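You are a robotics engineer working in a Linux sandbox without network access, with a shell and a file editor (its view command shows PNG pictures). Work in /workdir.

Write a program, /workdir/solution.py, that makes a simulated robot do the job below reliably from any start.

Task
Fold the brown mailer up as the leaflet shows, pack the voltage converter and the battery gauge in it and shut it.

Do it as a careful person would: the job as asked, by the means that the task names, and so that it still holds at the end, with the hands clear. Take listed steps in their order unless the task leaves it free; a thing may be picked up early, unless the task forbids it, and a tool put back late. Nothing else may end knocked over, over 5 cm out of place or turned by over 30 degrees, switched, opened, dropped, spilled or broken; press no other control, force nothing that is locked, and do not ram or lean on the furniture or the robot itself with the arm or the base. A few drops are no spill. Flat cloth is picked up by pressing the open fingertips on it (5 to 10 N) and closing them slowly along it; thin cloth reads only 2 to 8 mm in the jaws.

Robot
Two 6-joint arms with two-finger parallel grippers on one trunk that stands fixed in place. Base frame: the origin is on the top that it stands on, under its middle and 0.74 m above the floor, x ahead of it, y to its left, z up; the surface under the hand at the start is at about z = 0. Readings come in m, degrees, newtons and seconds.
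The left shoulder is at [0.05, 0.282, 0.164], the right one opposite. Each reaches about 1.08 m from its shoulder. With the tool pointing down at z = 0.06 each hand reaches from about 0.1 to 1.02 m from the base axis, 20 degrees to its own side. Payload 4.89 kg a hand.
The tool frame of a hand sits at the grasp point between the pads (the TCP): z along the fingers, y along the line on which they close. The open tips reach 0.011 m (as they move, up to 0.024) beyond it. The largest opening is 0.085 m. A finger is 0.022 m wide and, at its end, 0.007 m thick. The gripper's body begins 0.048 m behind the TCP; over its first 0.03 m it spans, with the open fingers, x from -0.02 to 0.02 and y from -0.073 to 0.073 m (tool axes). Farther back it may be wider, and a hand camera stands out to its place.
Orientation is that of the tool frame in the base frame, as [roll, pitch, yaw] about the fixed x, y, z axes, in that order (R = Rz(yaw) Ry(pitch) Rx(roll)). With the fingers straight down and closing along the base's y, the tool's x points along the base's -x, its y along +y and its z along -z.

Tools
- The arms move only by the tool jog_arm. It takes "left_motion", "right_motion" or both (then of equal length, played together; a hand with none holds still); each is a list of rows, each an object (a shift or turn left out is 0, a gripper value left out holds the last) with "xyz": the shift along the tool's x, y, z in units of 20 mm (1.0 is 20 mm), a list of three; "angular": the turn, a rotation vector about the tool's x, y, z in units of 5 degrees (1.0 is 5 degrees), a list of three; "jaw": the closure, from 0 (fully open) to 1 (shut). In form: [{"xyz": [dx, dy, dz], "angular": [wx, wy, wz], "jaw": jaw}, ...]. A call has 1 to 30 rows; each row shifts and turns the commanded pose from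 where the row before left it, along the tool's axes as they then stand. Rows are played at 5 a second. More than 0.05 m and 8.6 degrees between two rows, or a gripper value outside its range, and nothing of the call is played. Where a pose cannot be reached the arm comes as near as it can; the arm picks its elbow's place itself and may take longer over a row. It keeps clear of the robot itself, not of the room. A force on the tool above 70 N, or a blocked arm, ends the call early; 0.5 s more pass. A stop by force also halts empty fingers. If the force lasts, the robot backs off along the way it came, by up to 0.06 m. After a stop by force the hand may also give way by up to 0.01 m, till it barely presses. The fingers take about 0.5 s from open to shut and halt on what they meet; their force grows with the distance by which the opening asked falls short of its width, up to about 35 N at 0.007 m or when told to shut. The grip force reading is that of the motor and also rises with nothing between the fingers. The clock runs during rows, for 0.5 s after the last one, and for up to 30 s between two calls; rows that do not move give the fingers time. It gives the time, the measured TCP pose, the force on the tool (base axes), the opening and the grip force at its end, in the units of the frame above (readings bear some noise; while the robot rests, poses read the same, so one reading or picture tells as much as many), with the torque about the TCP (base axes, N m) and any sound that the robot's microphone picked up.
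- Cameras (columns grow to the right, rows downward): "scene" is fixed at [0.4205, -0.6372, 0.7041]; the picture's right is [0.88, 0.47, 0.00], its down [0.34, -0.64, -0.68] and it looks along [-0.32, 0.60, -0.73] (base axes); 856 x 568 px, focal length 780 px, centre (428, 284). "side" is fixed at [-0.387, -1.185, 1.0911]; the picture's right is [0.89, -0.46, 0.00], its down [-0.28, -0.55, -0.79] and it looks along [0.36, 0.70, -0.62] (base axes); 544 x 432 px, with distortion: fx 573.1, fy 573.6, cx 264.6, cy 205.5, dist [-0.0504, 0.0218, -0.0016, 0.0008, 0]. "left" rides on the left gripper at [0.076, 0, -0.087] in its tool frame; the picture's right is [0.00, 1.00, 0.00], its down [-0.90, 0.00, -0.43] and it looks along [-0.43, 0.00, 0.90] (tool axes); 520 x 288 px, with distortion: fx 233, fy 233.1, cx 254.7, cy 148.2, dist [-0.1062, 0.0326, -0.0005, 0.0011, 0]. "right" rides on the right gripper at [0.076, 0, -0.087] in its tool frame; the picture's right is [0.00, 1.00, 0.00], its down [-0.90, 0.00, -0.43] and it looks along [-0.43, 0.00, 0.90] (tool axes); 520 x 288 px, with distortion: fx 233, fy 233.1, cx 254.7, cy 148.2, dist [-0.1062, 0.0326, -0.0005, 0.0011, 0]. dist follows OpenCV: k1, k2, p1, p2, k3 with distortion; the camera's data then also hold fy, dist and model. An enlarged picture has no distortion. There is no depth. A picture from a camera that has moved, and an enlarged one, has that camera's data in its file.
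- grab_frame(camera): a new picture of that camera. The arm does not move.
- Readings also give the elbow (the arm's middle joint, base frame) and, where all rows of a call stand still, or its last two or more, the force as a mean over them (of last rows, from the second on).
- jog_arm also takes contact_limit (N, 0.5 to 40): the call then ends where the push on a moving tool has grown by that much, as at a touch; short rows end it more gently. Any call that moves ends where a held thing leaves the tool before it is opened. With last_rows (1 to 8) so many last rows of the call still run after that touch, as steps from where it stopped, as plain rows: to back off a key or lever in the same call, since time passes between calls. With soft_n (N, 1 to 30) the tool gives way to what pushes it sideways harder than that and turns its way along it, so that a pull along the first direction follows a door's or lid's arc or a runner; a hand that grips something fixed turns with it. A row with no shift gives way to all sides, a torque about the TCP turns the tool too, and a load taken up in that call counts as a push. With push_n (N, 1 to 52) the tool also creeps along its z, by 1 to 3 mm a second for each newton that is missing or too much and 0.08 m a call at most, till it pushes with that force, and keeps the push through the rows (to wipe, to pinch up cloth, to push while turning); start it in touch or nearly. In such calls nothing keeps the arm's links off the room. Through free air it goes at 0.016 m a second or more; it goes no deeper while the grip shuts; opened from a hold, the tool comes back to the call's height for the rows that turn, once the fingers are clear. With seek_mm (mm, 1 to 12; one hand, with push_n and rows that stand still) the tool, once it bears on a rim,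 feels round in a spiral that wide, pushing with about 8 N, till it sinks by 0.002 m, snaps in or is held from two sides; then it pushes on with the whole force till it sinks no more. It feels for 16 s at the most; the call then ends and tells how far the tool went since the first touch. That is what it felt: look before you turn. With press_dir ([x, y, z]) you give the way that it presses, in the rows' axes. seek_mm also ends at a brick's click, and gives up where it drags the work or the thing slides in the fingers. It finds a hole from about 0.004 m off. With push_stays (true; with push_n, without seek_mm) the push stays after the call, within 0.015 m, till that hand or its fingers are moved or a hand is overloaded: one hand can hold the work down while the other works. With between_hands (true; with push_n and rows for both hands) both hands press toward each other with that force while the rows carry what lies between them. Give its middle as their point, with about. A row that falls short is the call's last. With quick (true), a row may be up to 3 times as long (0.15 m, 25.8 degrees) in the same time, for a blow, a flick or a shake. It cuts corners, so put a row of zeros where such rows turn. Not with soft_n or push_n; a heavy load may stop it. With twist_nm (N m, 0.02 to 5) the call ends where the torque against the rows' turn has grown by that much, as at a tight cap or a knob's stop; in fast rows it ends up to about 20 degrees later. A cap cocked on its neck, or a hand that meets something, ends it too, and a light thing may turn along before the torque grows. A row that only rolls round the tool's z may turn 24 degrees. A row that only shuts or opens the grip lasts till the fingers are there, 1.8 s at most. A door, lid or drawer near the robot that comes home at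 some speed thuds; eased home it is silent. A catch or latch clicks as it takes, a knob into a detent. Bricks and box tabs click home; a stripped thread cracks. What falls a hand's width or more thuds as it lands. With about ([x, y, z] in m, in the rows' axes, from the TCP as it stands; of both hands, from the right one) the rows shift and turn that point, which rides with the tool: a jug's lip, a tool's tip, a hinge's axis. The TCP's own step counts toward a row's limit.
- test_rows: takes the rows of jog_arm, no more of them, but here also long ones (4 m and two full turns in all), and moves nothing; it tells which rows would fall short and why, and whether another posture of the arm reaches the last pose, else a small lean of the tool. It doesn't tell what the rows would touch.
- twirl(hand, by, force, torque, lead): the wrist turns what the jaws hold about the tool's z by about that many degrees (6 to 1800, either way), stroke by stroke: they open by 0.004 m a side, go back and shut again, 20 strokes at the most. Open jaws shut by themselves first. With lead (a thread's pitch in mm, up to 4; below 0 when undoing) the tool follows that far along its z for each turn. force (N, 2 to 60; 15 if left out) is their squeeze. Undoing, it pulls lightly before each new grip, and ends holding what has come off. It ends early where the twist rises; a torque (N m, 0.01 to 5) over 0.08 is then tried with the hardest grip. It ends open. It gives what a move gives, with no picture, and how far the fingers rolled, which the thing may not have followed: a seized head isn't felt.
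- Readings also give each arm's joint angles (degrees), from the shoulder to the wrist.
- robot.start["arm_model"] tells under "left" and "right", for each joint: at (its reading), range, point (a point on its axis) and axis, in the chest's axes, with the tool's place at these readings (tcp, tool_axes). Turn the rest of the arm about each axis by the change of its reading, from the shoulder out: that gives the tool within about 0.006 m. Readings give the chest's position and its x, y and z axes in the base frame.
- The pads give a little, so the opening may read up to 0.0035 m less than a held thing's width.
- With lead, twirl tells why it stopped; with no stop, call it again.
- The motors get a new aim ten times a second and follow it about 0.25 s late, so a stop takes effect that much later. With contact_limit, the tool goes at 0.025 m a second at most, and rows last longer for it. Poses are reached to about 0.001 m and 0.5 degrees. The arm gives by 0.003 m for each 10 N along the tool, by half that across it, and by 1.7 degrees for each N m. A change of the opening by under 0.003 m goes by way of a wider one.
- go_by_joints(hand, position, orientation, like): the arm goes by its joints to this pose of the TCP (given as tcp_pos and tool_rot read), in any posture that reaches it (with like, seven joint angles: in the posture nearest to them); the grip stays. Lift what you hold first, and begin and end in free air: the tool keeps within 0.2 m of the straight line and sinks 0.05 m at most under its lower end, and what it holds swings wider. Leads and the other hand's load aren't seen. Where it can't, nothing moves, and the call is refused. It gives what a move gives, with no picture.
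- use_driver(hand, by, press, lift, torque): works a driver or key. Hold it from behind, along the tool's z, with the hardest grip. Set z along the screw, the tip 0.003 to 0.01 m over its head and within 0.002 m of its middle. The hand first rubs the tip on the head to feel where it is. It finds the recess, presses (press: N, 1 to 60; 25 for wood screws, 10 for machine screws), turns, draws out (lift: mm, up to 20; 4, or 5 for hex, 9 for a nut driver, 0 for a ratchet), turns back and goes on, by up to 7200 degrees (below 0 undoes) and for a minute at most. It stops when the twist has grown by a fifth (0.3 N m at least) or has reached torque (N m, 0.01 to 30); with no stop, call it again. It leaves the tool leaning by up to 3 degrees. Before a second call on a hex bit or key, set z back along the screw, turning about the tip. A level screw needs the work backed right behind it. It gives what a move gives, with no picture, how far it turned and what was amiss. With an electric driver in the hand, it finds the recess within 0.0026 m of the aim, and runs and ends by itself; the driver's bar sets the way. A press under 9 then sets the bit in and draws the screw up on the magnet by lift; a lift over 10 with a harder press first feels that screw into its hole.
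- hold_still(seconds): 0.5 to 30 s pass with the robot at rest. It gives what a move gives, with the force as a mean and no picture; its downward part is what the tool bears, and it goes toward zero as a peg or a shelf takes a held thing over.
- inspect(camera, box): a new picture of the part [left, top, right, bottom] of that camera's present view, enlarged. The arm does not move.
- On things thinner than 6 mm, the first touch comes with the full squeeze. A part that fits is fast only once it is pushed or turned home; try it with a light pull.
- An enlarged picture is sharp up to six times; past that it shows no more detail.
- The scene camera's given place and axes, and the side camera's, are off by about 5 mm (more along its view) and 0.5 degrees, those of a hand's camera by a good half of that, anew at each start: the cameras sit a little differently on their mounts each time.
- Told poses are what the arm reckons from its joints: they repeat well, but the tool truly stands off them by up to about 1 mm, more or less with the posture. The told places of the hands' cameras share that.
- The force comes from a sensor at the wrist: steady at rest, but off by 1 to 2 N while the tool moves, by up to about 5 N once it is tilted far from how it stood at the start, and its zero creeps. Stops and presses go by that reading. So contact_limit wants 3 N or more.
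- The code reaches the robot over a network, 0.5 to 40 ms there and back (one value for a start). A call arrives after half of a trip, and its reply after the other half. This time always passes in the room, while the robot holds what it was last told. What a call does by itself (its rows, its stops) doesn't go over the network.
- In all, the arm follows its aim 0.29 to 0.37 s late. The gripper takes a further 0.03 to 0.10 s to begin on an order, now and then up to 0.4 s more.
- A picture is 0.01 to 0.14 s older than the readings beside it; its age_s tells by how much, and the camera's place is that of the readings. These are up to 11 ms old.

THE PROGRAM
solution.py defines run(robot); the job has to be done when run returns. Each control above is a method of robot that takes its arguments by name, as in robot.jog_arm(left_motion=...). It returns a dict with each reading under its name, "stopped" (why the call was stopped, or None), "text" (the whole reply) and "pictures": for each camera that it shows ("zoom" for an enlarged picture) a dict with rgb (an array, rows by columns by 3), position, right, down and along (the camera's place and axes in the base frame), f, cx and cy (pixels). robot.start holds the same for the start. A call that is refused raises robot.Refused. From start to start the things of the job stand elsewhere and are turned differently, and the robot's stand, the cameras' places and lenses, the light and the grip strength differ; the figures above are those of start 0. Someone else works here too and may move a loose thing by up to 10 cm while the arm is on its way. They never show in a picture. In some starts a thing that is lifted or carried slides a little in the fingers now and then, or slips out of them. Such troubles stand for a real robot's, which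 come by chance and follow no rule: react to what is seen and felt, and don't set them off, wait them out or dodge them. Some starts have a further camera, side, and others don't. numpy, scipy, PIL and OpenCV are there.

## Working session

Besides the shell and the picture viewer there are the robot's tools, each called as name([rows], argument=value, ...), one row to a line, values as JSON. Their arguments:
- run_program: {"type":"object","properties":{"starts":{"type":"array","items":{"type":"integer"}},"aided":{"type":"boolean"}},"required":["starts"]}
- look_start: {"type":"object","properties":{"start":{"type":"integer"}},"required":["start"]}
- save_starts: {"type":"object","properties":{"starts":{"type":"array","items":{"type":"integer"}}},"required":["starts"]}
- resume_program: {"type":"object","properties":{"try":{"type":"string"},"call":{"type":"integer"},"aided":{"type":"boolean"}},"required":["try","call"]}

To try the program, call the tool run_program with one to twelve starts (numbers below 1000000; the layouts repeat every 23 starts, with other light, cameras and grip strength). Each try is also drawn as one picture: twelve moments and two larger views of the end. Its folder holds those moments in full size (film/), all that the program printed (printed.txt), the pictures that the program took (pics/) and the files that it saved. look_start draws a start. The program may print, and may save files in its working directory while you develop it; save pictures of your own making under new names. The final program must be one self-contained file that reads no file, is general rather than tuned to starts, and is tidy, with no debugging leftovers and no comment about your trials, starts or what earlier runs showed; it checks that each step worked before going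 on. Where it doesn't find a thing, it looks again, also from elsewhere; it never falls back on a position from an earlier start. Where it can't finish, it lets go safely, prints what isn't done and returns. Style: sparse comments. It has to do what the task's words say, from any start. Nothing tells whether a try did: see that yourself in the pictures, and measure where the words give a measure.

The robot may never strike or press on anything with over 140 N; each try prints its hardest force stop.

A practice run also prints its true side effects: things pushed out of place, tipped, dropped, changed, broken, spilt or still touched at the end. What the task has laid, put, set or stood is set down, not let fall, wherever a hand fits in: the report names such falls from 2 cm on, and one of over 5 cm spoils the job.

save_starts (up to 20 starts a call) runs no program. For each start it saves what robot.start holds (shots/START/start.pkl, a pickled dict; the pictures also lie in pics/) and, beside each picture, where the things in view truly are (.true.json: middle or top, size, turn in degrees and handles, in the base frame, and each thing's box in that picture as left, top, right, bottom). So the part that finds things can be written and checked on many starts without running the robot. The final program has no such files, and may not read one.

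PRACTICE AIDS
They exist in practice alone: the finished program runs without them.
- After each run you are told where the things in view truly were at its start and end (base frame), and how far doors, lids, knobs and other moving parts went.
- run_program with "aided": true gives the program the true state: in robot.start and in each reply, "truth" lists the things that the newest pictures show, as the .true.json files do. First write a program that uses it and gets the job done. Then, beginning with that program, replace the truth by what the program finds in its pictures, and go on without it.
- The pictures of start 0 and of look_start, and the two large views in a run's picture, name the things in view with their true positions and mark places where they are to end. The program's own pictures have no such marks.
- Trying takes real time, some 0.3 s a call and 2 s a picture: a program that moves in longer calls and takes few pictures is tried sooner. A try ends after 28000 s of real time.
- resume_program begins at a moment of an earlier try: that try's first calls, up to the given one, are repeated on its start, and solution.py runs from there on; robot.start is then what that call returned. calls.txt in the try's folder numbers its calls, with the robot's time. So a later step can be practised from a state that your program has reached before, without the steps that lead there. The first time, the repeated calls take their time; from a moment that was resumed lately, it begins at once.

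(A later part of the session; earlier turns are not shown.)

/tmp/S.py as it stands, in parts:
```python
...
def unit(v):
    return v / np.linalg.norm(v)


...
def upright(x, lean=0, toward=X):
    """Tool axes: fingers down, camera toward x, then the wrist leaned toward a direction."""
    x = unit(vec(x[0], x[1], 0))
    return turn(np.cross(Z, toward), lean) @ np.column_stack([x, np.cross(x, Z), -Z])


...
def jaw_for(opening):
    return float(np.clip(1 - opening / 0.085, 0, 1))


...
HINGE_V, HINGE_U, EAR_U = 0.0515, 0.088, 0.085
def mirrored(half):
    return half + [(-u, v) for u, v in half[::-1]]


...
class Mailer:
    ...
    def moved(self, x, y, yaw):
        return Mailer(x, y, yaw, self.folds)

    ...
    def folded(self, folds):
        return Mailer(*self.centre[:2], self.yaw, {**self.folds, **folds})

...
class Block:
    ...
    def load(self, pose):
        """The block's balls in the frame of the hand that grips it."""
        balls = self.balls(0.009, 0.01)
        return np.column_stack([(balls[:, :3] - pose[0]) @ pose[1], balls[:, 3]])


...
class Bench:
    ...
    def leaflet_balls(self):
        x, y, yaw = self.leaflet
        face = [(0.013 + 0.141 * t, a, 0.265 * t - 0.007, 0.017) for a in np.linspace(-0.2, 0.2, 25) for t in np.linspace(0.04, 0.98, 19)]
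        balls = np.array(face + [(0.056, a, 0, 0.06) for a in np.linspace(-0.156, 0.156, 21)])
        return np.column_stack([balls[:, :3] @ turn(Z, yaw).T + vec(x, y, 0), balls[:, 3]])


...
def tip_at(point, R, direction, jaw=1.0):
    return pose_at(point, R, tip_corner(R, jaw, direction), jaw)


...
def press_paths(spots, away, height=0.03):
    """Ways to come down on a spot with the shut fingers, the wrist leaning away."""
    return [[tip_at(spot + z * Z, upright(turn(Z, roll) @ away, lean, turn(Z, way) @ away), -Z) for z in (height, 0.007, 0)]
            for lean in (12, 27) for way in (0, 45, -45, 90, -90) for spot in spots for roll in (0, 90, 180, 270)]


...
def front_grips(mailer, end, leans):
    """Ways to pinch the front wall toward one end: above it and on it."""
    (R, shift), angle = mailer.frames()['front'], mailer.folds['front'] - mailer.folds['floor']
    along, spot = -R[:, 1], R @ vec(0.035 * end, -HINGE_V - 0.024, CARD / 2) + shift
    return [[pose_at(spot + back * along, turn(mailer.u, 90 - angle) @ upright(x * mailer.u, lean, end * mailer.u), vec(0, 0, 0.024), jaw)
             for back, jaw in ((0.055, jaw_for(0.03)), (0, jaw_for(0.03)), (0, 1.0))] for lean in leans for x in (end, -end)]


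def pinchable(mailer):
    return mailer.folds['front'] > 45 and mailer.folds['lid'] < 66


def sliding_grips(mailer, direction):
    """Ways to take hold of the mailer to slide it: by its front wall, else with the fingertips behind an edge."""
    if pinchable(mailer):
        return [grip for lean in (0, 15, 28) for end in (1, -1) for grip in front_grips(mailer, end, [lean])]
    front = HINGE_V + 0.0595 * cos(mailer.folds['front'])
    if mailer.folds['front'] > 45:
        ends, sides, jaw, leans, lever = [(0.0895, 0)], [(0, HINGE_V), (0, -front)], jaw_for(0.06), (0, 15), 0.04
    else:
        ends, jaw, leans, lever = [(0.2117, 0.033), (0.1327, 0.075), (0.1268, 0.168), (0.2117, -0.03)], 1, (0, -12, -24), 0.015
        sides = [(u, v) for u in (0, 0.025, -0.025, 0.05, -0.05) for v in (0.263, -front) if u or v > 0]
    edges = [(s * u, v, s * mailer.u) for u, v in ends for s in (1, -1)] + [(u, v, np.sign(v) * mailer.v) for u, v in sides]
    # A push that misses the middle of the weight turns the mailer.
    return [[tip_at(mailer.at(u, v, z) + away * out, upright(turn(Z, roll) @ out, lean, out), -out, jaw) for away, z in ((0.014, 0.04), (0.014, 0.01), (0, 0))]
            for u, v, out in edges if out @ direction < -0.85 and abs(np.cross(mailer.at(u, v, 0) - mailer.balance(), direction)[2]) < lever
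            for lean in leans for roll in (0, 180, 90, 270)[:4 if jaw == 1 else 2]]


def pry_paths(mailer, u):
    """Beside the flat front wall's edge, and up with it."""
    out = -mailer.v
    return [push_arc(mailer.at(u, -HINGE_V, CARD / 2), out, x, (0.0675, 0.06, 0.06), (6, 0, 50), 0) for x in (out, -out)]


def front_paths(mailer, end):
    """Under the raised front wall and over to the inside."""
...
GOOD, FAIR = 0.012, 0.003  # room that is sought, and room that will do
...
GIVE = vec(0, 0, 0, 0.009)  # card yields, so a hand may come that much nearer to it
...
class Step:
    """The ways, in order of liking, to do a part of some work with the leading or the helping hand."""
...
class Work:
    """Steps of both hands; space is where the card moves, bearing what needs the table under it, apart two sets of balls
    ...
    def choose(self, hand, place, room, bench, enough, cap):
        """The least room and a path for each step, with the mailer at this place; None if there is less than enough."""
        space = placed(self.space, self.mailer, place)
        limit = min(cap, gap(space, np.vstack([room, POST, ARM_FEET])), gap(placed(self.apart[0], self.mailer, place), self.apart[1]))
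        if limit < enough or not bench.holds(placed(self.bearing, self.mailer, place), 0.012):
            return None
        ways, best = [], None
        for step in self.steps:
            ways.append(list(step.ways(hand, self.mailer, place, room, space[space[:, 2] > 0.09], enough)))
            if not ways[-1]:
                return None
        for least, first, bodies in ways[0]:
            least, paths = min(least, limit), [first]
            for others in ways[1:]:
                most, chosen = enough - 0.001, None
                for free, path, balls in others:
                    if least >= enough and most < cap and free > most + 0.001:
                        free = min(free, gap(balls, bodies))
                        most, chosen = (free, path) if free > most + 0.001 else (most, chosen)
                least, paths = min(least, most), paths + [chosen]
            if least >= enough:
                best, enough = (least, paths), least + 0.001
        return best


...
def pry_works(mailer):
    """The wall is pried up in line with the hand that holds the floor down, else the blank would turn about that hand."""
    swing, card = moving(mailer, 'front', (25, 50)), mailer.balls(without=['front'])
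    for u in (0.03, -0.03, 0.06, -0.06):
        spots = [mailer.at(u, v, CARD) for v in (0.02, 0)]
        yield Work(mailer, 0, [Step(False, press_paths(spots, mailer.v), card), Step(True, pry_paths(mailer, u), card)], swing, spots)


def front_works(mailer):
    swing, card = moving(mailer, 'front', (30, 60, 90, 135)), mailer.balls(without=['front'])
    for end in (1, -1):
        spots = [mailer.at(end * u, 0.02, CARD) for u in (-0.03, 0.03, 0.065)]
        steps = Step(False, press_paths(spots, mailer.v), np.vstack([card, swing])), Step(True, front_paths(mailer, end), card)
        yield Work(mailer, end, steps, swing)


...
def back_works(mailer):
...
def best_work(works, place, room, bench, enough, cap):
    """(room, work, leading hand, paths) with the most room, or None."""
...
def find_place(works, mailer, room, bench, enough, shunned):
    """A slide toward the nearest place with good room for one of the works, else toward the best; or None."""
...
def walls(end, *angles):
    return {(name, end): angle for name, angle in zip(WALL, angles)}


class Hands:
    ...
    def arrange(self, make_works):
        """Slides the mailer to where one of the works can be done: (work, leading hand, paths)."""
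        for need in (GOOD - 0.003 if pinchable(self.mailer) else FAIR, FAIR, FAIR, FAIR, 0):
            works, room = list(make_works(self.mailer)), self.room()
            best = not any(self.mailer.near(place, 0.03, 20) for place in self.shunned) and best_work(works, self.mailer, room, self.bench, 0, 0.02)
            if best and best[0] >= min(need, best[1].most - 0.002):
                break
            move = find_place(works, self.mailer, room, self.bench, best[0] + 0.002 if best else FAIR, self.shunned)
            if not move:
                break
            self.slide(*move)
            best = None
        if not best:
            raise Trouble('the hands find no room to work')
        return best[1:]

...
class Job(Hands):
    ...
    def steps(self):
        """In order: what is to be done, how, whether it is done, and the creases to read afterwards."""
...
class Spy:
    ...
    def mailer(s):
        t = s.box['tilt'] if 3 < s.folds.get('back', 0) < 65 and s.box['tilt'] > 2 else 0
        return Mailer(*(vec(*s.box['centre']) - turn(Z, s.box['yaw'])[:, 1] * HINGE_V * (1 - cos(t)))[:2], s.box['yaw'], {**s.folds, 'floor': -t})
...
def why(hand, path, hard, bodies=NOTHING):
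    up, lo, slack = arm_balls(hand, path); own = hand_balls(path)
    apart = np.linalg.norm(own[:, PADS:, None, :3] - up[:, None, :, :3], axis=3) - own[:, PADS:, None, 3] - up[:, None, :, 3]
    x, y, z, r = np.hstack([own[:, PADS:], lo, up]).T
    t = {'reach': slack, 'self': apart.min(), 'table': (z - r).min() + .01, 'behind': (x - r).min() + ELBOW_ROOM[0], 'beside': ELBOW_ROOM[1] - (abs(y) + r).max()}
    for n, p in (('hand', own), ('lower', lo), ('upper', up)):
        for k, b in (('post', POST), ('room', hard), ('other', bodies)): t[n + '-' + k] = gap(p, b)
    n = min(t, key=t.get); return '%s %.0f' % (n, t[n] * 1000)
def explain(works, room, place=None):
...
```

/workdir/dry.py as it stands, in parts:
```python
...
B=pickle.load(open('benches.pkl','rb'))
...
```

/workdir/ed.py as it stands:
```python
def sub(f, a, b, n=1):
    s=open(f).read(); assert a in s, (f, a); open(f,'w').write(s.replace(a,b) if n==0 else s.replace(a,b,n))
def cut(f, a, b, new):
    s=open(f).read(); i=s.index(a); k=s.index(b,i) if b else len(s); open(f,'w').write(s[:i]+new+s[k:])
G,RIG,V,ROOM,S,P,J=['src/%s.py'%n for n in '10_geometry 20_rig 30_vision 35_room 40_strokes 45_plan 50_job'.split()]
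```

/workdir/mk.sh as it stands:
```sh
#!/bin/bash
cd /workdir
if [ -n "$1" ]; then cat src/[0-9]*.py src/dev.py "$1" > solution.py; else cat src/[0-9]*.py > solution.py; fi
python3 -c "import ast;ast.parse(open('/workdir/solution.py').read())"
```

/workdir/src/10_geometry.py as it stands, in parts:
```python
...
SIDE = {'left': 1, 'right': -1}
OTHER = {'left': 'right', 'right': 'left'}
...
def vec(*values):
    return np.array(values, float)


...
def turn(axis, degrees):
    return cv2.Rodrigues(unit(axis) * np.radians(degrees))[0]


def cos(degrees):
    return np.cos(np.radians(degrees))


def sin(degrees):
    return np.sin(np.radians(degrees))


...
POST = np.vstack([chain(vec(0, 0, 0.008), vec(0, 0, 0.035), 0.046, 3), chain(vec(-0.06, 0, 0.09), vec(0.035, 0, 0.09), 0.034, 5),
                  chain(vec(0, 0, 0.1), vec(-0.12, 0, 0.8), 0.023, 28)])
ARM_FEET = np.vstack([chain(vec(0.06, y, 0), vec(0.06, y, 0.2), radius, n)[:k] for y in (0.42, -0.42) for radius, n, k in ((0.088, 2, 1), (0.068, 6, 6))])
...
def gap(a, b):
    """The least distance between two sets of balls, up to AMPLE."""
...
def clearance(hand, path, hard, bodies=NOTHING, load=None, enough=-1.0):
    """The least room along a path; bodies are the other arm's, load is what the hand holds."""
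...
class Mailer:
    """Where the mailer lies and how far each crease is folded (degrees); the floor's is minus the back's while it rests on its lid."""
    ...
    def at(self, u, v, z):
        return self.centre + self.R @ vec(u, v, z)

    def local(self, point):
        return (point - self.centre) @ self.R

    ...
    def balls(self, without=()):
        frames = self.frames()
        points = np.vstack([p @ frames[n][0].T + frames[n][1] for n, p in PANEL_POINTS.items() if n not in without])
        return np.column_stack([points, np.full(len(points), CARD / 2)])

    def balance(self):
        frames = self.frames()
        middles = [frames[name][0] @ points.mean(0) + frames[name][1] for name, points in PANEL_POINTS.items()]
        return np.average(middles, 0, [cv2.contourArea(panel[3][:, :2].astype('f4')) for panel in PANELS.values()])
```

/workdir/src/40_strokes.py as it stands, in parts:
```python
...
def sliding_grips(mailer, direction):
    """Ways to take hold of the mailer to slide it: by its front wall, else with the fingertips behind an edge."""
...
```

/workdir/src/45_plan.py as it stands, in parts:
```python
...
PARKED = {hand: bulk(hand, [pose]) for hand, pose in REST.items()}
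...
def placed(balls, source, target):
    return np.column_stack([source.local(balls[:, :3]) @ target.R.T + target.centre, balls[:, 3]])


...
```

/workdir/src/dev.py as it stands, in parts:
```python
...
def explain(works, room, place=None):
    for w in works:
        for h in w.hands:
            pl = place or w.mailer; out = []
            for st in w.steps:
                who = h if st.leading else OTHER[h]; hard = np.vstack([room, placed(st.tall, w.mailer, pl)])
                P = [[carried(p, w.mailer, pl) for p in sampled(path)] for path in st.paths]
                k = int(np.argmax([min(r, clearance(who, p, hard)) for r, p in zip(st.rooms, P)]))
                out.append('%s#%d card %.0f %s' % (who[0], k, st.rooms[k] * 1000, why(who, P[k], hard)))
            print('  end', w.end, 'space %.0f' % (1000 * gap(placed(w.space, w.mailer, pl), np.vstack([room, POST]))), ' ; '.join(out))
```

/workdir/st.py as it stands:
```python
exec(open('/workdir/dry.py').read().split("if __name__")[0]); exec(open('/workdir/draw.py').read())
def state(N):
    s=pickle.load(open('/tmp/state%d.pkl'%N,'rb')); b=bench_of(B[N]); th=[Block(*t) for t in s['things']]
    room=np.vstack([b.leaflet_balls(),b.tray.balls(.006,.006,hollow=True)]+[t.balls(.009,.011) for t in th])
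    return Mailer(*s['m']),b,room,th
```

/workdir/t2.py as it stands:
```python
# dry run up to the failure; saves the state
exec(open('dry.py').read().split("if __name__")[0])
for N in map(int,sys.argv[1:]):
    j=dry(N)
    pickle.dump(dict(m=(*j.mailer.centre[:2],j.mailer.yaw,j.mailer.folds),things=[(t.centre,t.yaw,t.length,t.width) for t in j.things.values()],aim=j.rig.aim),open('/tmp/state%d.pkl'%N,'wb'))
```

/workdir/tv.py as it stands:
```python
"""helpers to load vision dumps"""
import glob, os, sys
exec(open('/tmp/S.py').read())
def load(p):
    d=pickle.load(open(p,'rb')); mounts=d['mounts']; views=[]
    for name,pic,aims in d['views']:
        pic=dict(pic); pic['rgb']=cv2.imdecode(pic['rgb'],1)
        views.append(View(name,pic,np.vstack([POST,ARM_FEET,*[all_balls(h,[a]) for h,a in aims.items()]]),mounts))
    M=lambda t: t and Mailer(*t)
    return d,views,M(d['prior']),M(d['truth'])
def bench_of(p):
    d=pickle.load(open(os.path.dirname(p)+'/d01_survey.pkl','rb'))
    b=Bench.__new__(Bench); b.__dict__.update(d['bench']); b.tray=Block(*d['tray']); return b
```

```bash
cd /workdir; export OMP_NUM_THREADS=1; PYTHONPATH=. python3 - <<'E'
from ed import *
cut(G,"    def balance(self):",None,"""    def balance(self):
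        return self.balls()[:, :3].mean(0)
""")
sub(S,"    # A push that misses the middle of the weight turns the mailer.\n","    # A push that misses the middle of the weight turns the mailer.\n    balance = mailer.balance()\n")
sub(S,"mailer.at(u, v, 0) - mailer.balance()","mailer.at(u, v, 0) - balance")
sub(P,"gap(space, np.vstack([room, POST, ARM_FEET]))","gap(space - GIVE / 3, np.vstack([room, POST, ARM_FEET]))")
sub(J,"best[0] + 0.002 if best else FAIR","best[0] + 0.002 if best else 0.001")
E
tail -12 src/10_geometry.py; ./mk.sh e0.py; cp solution.py /tmp/S.py
cat > /tmp/q62.py <<'E'
exec(open('tv.py').read())
p='runs/065_start62/d20_locate.pkl'; d,views,prior,truth=load(p); b=bench_of(p)
s=pickle.load(open('runs/065_start62/d01_survey.pkl','rb'))
room=np.vstack([b.leaflet_balls(),b.tray.balls(.006,.006,hollow=True)])
m=prior; print(m.centre,m.yaw,{k:v for k,v in m.folds.items() if v})
t=time.time(); works=list(back_works(m)); r=find_place(works,m,room,b,.001,[]); print(time.time()-t)
if r:
    print(r[0].centre,r[0].yaw,r[1]); print(best_work(works,r[0],room,b,-.01,.02)[0])
E
(python3 /tmp/q62.py; python3 t2.py 16) > /tmp/a.txt 2>&1 & python3 t2.py 18 > /tmp/b.txt 2>&1; wait; cat /tmp/a.txt /tmp/b.txt
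```

```text
            R, t = frames[parent]
            fold, pivot = turn(np.cross(out, Z), self.folds[name]), hinge * out + CARD / 2 * Z
            frames[name] = R @ fold, t + R @ (pivot - fold @ pivot)
        return frames

    def balls(self, without=()):
        frames = self.frames()
        points = np.vstack([p @ frames[n][0].T + frames[n][1] for n, p in PANEL_POINTS.items() if n not in without])
        return np.column_stack([points, np.full(len(points), CARD / 2)])

    def balance(self):
        return self.balls()[:, :3].mean(0)
[0.1199 0.1078 0.    ] -87.53156587900935 {'floor': np.float64(-19.448251657913033), 'front': np.float64(80.74502940170096), 'back': np.float64(19.839821717111583)}
16.85293698310852
[0.1799 0.0478 0.    ] -27.53156587900935 right
0.0031425133226467006
16 (14,8,-101) | clpl [r (30,-32)] | prwa ->l(5,-20,-101) NOLOOK R05 NOLOOK | fowa FAIL the hands find no room to work @arrange<fold_front<dry cpu 89 t 88
18 (14,11,-101) | clpl | prwa ->l(5,-19,-101) NOLOOK ->l(11,-19,-101) CRAMPED(left hand finds ) NOLOOK ->l(11,-19,-101) CRAMPED(left hand finds ) NOLOOK ->l(11,-19,-101) CRAMPED(left hand finds ) FAIL the left hand finds no free way @travel<approach<slide cpu 120 t 52
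```

```bash
cd /workdir; export OMP_NUM_THREADS=1; cat > /tmp/q.py <<'E'
exec(open('st.py').read())
for N in (16,18):
    o=B[N]; b=bench_of(o); m=Mailer(*o['m']); room=np.vstack([b.leaflet_balls(),b.tray.balls(.006,.006,hollow=True)])
    print(N,m.centre,m.yaw, b.tray.centre,b.tray.length,b.tray.width,b.tray.yaw)
    for ang in (70,80,90,100,110,120):
        d=vec(cos(ang),sin(ang),0); gs=sliding_grips(m,d); out=[]
        for h in SIDE:
            rs=[clearance(h,g[:2],room,PARKED[OTHER[h]]) for g in gs]
            if rs:
                k=int(np.argmax(rs)); out.append('%s #%d %s %s'%(h,k,m.local(gs[k][2][0]).round(3),why(h,gs[k][:2],room)))
        print(ang,len(gs),out)
E
python3 /tmp/q.py; cat draw.py
```

```text
16 [0.14  0.082 0.   ] -101.0 [ 0.1919 -0.259   0.    ] 0.18845338439941423 0.12872758483886731 31.39027214050293
70 12 ['left #9 [0.212 0.033 0.027] table 29', 'right #4 [0.217 0.033 0.026] table 29']
80 0 []
90 12 ['left #1 [0.144 0.075 0.024] table 29', 'right #0 [0.144 0.075 0.024] table 29']
100 0 []
110 0 []
120 0 []
18 [0.142 0.106 0.   ] -101.0 [ 0.2538 -0.2171  0.    ] 0.1865938110351564 0.12941864013671886 172.7468032836914
70 12 ['left #9 [0.212 0.033 0.027] table 29', 'right #2 [0.219 0.033 0.024] table 29']
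80 0 []
90 12 ['left #1 [0.144 0.075 0.024] table 29', 'right #0 [0.144 0.075 0.024] table 29']
100 0 []
110 0 []
120 0 []
def draw(mailers, bench, things=(), S=620):
    im = np.full((int(.95*S), int(.72*S), 3), 255, np.uint8)
    P = lambda p: (int((p[0]+.17)*S), int((.475-p[1])*S))
    for x in bench.depth: cv2.line(im, P((x,-1)), P((x,1)), (0,0,0), 1)
    for b in np.vstack([POST[:8], ARM_FEET[[0,7]]]): cv2.circle(im, P(b), int(b[3]*S), (90,90,90), 1)
    for b in SHOULDERS: cv2.circle(im, P(b), int(b[3]*S), (220,220,220), 1)
    for b in bench.leaflet_balls()[::19]: cv2.circle(im, P(b), int(b[3]*S), (0,160,0), -1)
    for t in [bench.tray, *things]:
        cv2.polylines(im, [np.array([P(t.centre+a*t.along*t.length/2+b*t.across*t.width/2) for a,b in ((1,1),(1,-1),(-1,-1),(-1,1))])], True, (255,0,0), 1)
    for m, c in zip(mailers, [(0,100,200),(200,0,200),(0,0,255),(120,120,0)]):
        for n,(R,t) in list(m.frames().items())[1:]: cv2.polylines(im, [np.array([P(p) for p in PANELS[n][3]@R.T+t])], True, c, 1)
    return im
def bench_of(o):
    b=Bench.__new__(Bench); b.__dict__.update(o['bench']); b.tray=Block(*o['tray']); return b
```

```bash
cd /workdir; export OMP_NUM_THREADS=1; PYTHONPATH=. python3 - <<'E'
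from ed import *
cut(S,"def sliding_grips","def pry_paths",'''def sliding_grips(mailer, direction):
    """Ways to take hold of the mailer to slide it: by its front wall, else with the open fingers behind an edge."""
    if pinchable(mailer):
        return [grip for lean in (0, 15, 28) for end in (1, -1) for grip in front_grips(mailer, end, [lean])]
    shut, front, balance, grips = mailer.folds['front'] > 45, -HINGE_V - 0.0595 * cos(mailer.folds['front']), mailer.balance(), []
    if shut:
        rim = mirrored([(0.033, front), (0.0895, -0.033), (0.0895, 0.033), (0.033, HINGE_V)])
    else:
        rim = mirrored([(0.035, front), (0.2117, -0.035), (0.2117, 0.035), (0.1327, 0.084), (0.1268, 0.163), (0.035, 0.263)])
    for a, b in zip(rim[-1:] + rim[1::2], rim[::2]):
        a, b = mailer.at(*a, 0), mailer.at(*b, 0)
        out, jaw = unit(np.cross(b - a, Z)), jaw_for(np.linalg.norm(b - a) - 0.007)
        # Unless the middle of its weight is pushed from between the fingers, the mailer turns.
        if out @ direction < -0.85 and np.cross(a - balance, direction) @ np.cross(b - balance, direction) < 0:
            grips += [[tip_at((a + b) / 2 + away * out + z * Z, upright(x, lean, out), -out, jaw) for away, z in ((0.014, 0.04), (0.014, 0.01), (0, 0))]
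                      for lean in ((0, 15) if shut else (0, -12, -24)) for x in (out, -out)]
    return grips


''')
E
./mk.sh e0.py; cp solution.py /tmp/S.py; python3 - <<'E'
exec(open('/tmp/S.py').read())
for f in ({}, {'front':89,'back':90,'lid':90,'flap':90,**walls(1,90,85,95),**walls(-1,90,85,95)}):
    m=Mailer(0,0,0,f); print(m.balance()); last=None
    for a in range(0,360,2):
        g=sliding_grips(m,vec(cos(a),sin(a),0)); k=g and (g[0][2][0].round(3).tolist(),g[0][2][1][:,0].round(2).tolist(),round(g[0][2][2],2))
        if k!=last: print(a,len(g),k)
        last=k
E
python3 t2.py 16 > /tmp/a.txt 2>&1 & python3 t2.py 18 > /tmp/b.txt 2>&1; wait; cat /tmp/a.txt /tmp/b.txt
```

```text
[-0.      0.0525  0.0015]
0 0 []
6 6 ([-0.223, 0.0, 0.017], [-1.0, 0.0, 0.0], 0.26)
24 0 []
78 6 ([0.0, -0.122, 0.017], [0.0, -1.0, 0.0], 0.26)
104 0 []
158 6 ([0.223, 0.0, 0.017], [1.0, 0.0, 0.0], 0.26)
176 0 []
194 6 ([0.141, 0.124, 0.015], [1.0, 0.07, 0.0], 0.15)
218 0 []
262 6 ([0.0, 0.274, 0.017], [0.0, 1.0, 0.0], 0.26)
280 0 []
324 6 ([-0.141, 0.124, 0.015], [-1.0, 0.07, 0.0], 0.15)
348 0 []
[ 0.0004 -0.0035  0.0342]
0 0 []
16 (14,8,-101) | clpl [r (30,-32)] | prwa ->l(12,17,-101) L015 | fowa L+4 | crwa ->l(13,15,-101) ->l(12,11,-86) L-7 | fowa ->r(18,9,-26) R+6 | roen ->l(25,18,79) R-17.4.1.1.0.2.6 ->l(22,4,-66) R+11.4.0.1.0.0.6 | papa R06 [r (23,2)] L06 [l (21,7)] | bewi R+16 ->r(23,0,-91) L-16 | befl R+14 | shli R+7 R+12 cpu 176 t 1202
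18 (14,11,-101) | clpl | prwa ->l(12,18,-101) L012 | fowa L+0 | crwa ->l(14,15,-101) ->l(13,11,-86) L-15 | fowa ->r(19,6,-26) R+14 | roen ->l(27,20,89) R-15.0.1.0.0.0.0 ->l(28,13,239) R+8.0.3.1.0.0.0 | papa [l (26,-34)] L07 [l (30,14)] ->l(25,13,249) R04 [r (25,10)] | bewi R+16 ->l(25,3,254) L-16 | befl ->l(27,1,254) R+14 | shli R+7 R+15 cpu 178 t 1226
```

```bash
cd /workdir; export OMP_NUM_THREADS=1; PYTHONPATH=. python3 - <<'E'
from ed import *
sub(S,"np.cross(a - balance, direction) @ np.cross(b - balance, direction) < 0","np.cross(a - balance, direction)[2] * np.cross(b - balance, direction)[2] < 0")
E
./mk.sh e0.py; cp solution.py /tmp/S.py; cat > /tmp/q.py <<'E'
exec(open('st.py').read())
for N in (16,18):
    o=B[N]; b=bench_of(o); m=Mailer(*o['m']); room=np.vstack([b.leaflet_balls(),b.tray.balls(.006,.006,hollow=True)])
    W=list(front_works(m.folded({'front':17}))); Pw=list(pry_works(m))
    for y in (.15,.16,.17,.18,.19,.2,.21,.22,.23):
        out=[]
        for x in (.09,.1,.11,.12,.13,.14):
            pl=m.moved(x,y,m.yaw); r=[best_work(w,pl,room,b,-.01,.02) for w in (Pw,W)]
            out.append('/'.join('%3.0f'%(1000*k[0]) if k else '  x' for k in r))
        print(N,y,*out)
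    explain(W,room,m.moved(.12,.18,m.yaw))
E
python3 /tmp/q.py
```

```text
16 0.15   x/  x   x/  x  -9/ -9  -7/ -7  -4/ -4   1/  2
16 0.16  -2/ -3  -1/ -1   1/  1   3/  3   5/  6   9/  3
16 0.17   8/  7   9/  8  11/  8  13/  6  15/  0  18/  0
16 0.18  12/  8  10/  8   9/  3   8/ -0   8/  0   8/  0
16 0.19   2/  2   0/  0  -1/ -2  -2/ -2  -1/ -2  -1/  0
16 0.2  -8/ -8 -10/ -9   x/-10   x/  x   x/-10 -10/ -8
16 0.21   x/  x   x/  x   x/  x   x/  x   x/  x   x/  x
16 0.22   x/  x   x/  x   x/  x   x/  x   x/  x   x/  x
16 0.23   x/  x   x/  x   x/  x   x/  x   x/  x   x/  x
  end 1 space 20 r#60 card 30 table 29 ; l#6 card 25 reach 21
  end 1 space 20 l#62 card 30 table 29 ; r#0 card 30 lower-post -13
  end -1 space 20 r#60 card 30 table 29 ; l#0 card 30 beside -111
  end -1 space 20 l#60 card 30 table 29 ; r#7 card 25 lower-post 26
18 0.15   x/  x   x/  x  -9/ -9  -7/ -7  -4/ -4   1/  2
18 0.16  -2/ -3  -1/ -1   1/  1   3/  3   5/  6   9/  3
18 0.17   8/  7   9/  8  11/  8  13/  6  15/  0  18/  0
18 0.18  12/  8  10/  8   9/  3   8/ -0   8/  0   8/  0
18 0.19   2/  2   0/  0  -1/ -2  -2/ -2  -1/ -2  -1/  0
18 0.2  -8/ -8 -10/ -9   x/-10   x/  x   x/-10 -10/ -8
18 0.21   x/  x   x/  x   x/  x   x/  x   x/  x   x/  x
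18 0.22   x/  x   x/  x   x/  x   x/  x   x/  x   x/  x
18 0.23   x/  x   x/  x   x/  x   x/  x   x/  x   x/  x
  end 1 space 20 r#60 card 30 table 29 ; l#6 card 25 reach 21
  end 1 space 20 l#62 card 30 table 29 ; r#0 card 30 lower-post -13
  end -1 space 20 r#60 card 30 table 29 ; l#0 card 30 beside -111
  end -1 space 20 l#60 card 30 table 29 ; r#7 card 25 lower-post 26
```

```bash
cd /workdir; export OMP_NUM_THREADS=1; cat > /tmp/q.py <<'E'
exec(open('st.py').read())
N=18
o=B[N]; b=bench_of(o); m=Mailer(*o['m']); room=np.vstack([b.leaflet_balls(),b.tray.balls(.006,.006,hollow=True)])
W=list(front_works(m.folded({'front':17})))
for x,y in ((.13,.17),(.12,.18),(.11,.17)):
  pl=m.moved(x,y,m.yaw)
  for w in W:
    for h in SIDE:
        sp=placed(w.space,w.mailer,pl)
        ways=[list(st.ways(h,w.mailer,pl,room,sp[sp[:,2]>.09],.003)) for st in w.steps]
        if not all(ways): continue
        best=max((min(a[0],c[0],gap(a[2],c[2])),a[0],c[0],gap(a[2],c[2]),[q is a[1] for q in w.steps[0].paths].index(True),[q is c[1] for q in w.steps[1].paths].index(True)) for a in ways[0] for c in ways[1])
        print(x,y,w.end,h,'space %.0f'%(1000*gap(sp-GIVE/3,np.vstack([room,POST,ARM_FEET]))),[len(k) for k in ways],np.round(best,3))
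E
python3 /tmp/q.py
```

```text
0.13 0.17 1 left space 15 [41, 6] [ 0.     0.012  0.024  0.    64.     9.   ]
0.12 0.18 1 left space 9 [30, 6] [-0.002  0.025  0.021 -0.002 92.     9.   ]
0.11 0.17 1 left space 11 [38, 12] [ 0.008  0.025  0.012  0.008 92.     3.   ]
```

```bash
cd /workdir; export OMP_NUM_THREADS=1; cat > /tmp/q.py <<'E'
exec(open('st.py').read())
N=18
o=B[N]; b=bench_of(o); m=Mailer(*o['m']); room=np.vstack([b.leaflet_balls(),b.tray.balls(.006,.006,hollow=True)])
def press_paths(spots, away, height=0.03):
    return [[tip_at(spot + z * Z, upright(turn(Z, roll) @ away, lean, turn(Z, way) @ away), -Z) for z in (height, 0.007, 0)]
            for lean in LE for way in (0, 45, -45, 90, -90) for spot in spots for roll in (0, 90, 180, 270)]
for LE in ((12,27),(12,27,36)):
    W=list(front_works(m.folded({'front':17})))
    for y in (.16,.17,.18,.19):
        out=[]
        for x in (.1,.11,.12,.13,.14):
            pl=m.moved(x,y,m.yaw); r=[best_work(w,pl,room,b,-.01,.02) for w in (W,)]
            out.append('/'.join('%3.0f'%(1000*k[0]) if k else '  x' for k in r))
        print(N,y,*out)
E
python3 /tmp/q.py
```

```text
18 0.16  -1   1   3   6   3
18 0.17   8   8   6   0   0
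18 0.18   8   3  -0   0   0
18 0.19   0  -2  -2  -2   0
18 0.16  -1   1   3   6  10
18 0.17   8  11  13  15  16
18 0.18  10  10   9  10  10
18 0.19   0  -0  -1  -0   0
```

```bash
cd /workdir; export OMP_NUM_THREADS=1; PYTHONPATH=. python3 - <<'E'
from ed import *
sub(S,"def press_paths(spots, away, height=0.03):","def press_paths(spots, away, height=0.03, leans=(12, 27)):")
sub(S,"for lean in (12, 27) for way in","for lean in leans for way in")
sub(P,"steps = Step(False, press_paths(spots, mailer.v), np.vstack([card, swing])), Step(True, front_paths(mailer, end), card)\n        yield Work(mailer, end, steps, swing)",
      "hold = Step(False, press_paths(spots, mailer.v, leans=(12, 27, 36)), np.vstack([card, swing]))\n        yield Work(mailer, end, [hold, Step(True, front_paths(mailer, end), card)], swing)")
E
./mk.sh e0.py; cp solution.py /tmp/S.py; (python3 t2.py 18 > /tmp/a.txt 2>&1 &  python3 t2.py 1 > /tmp/b.txt 2>&1; wait); cat /tmp/a.txt /tmp/b.txt; ./mk.sh e.py
```

```text
18 (14,11,-101) | clpl | prwa ->l(12,18,-101) L012 | fowa L+13 | crwa ->l(14,15,-101) ->l(13,11,-86) L-15 | fowa ->r(19,6,-26) R+14 | roen ->l(27,20,89) R-15.0.1.0.0.0.0 ->l(28,13,239) R+8.0.3.1.0.0.0 | papa [l (26,-34)] L07 [l (30,14)] ->l(25,13,249) R04 [r (25,10)] | bewi R+16 ->l(25,3,254) L-16 | befl ->l(27,1,254) R+14 | shli R+7 R+15 cpu 155 t 1226
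1 (22,-12,110) | clpl | prwa L019 | fowa L-20 | crwa ->l(25,-6,140) L-17 | fowa ->l(33,-6,95) R-13 | roen ->l(32,-8,75) L+15.0.3.0.2.0.0 ->l(29,11,105) R-15.4.3.1.0.0.6 | papa L07 [l (29,8)] L06 [r (28,13)] | bewi R-16 ->l(33,11,75) L+16 | befl R-14 | shli R-8 L+15 cpu 100 t 1025
```

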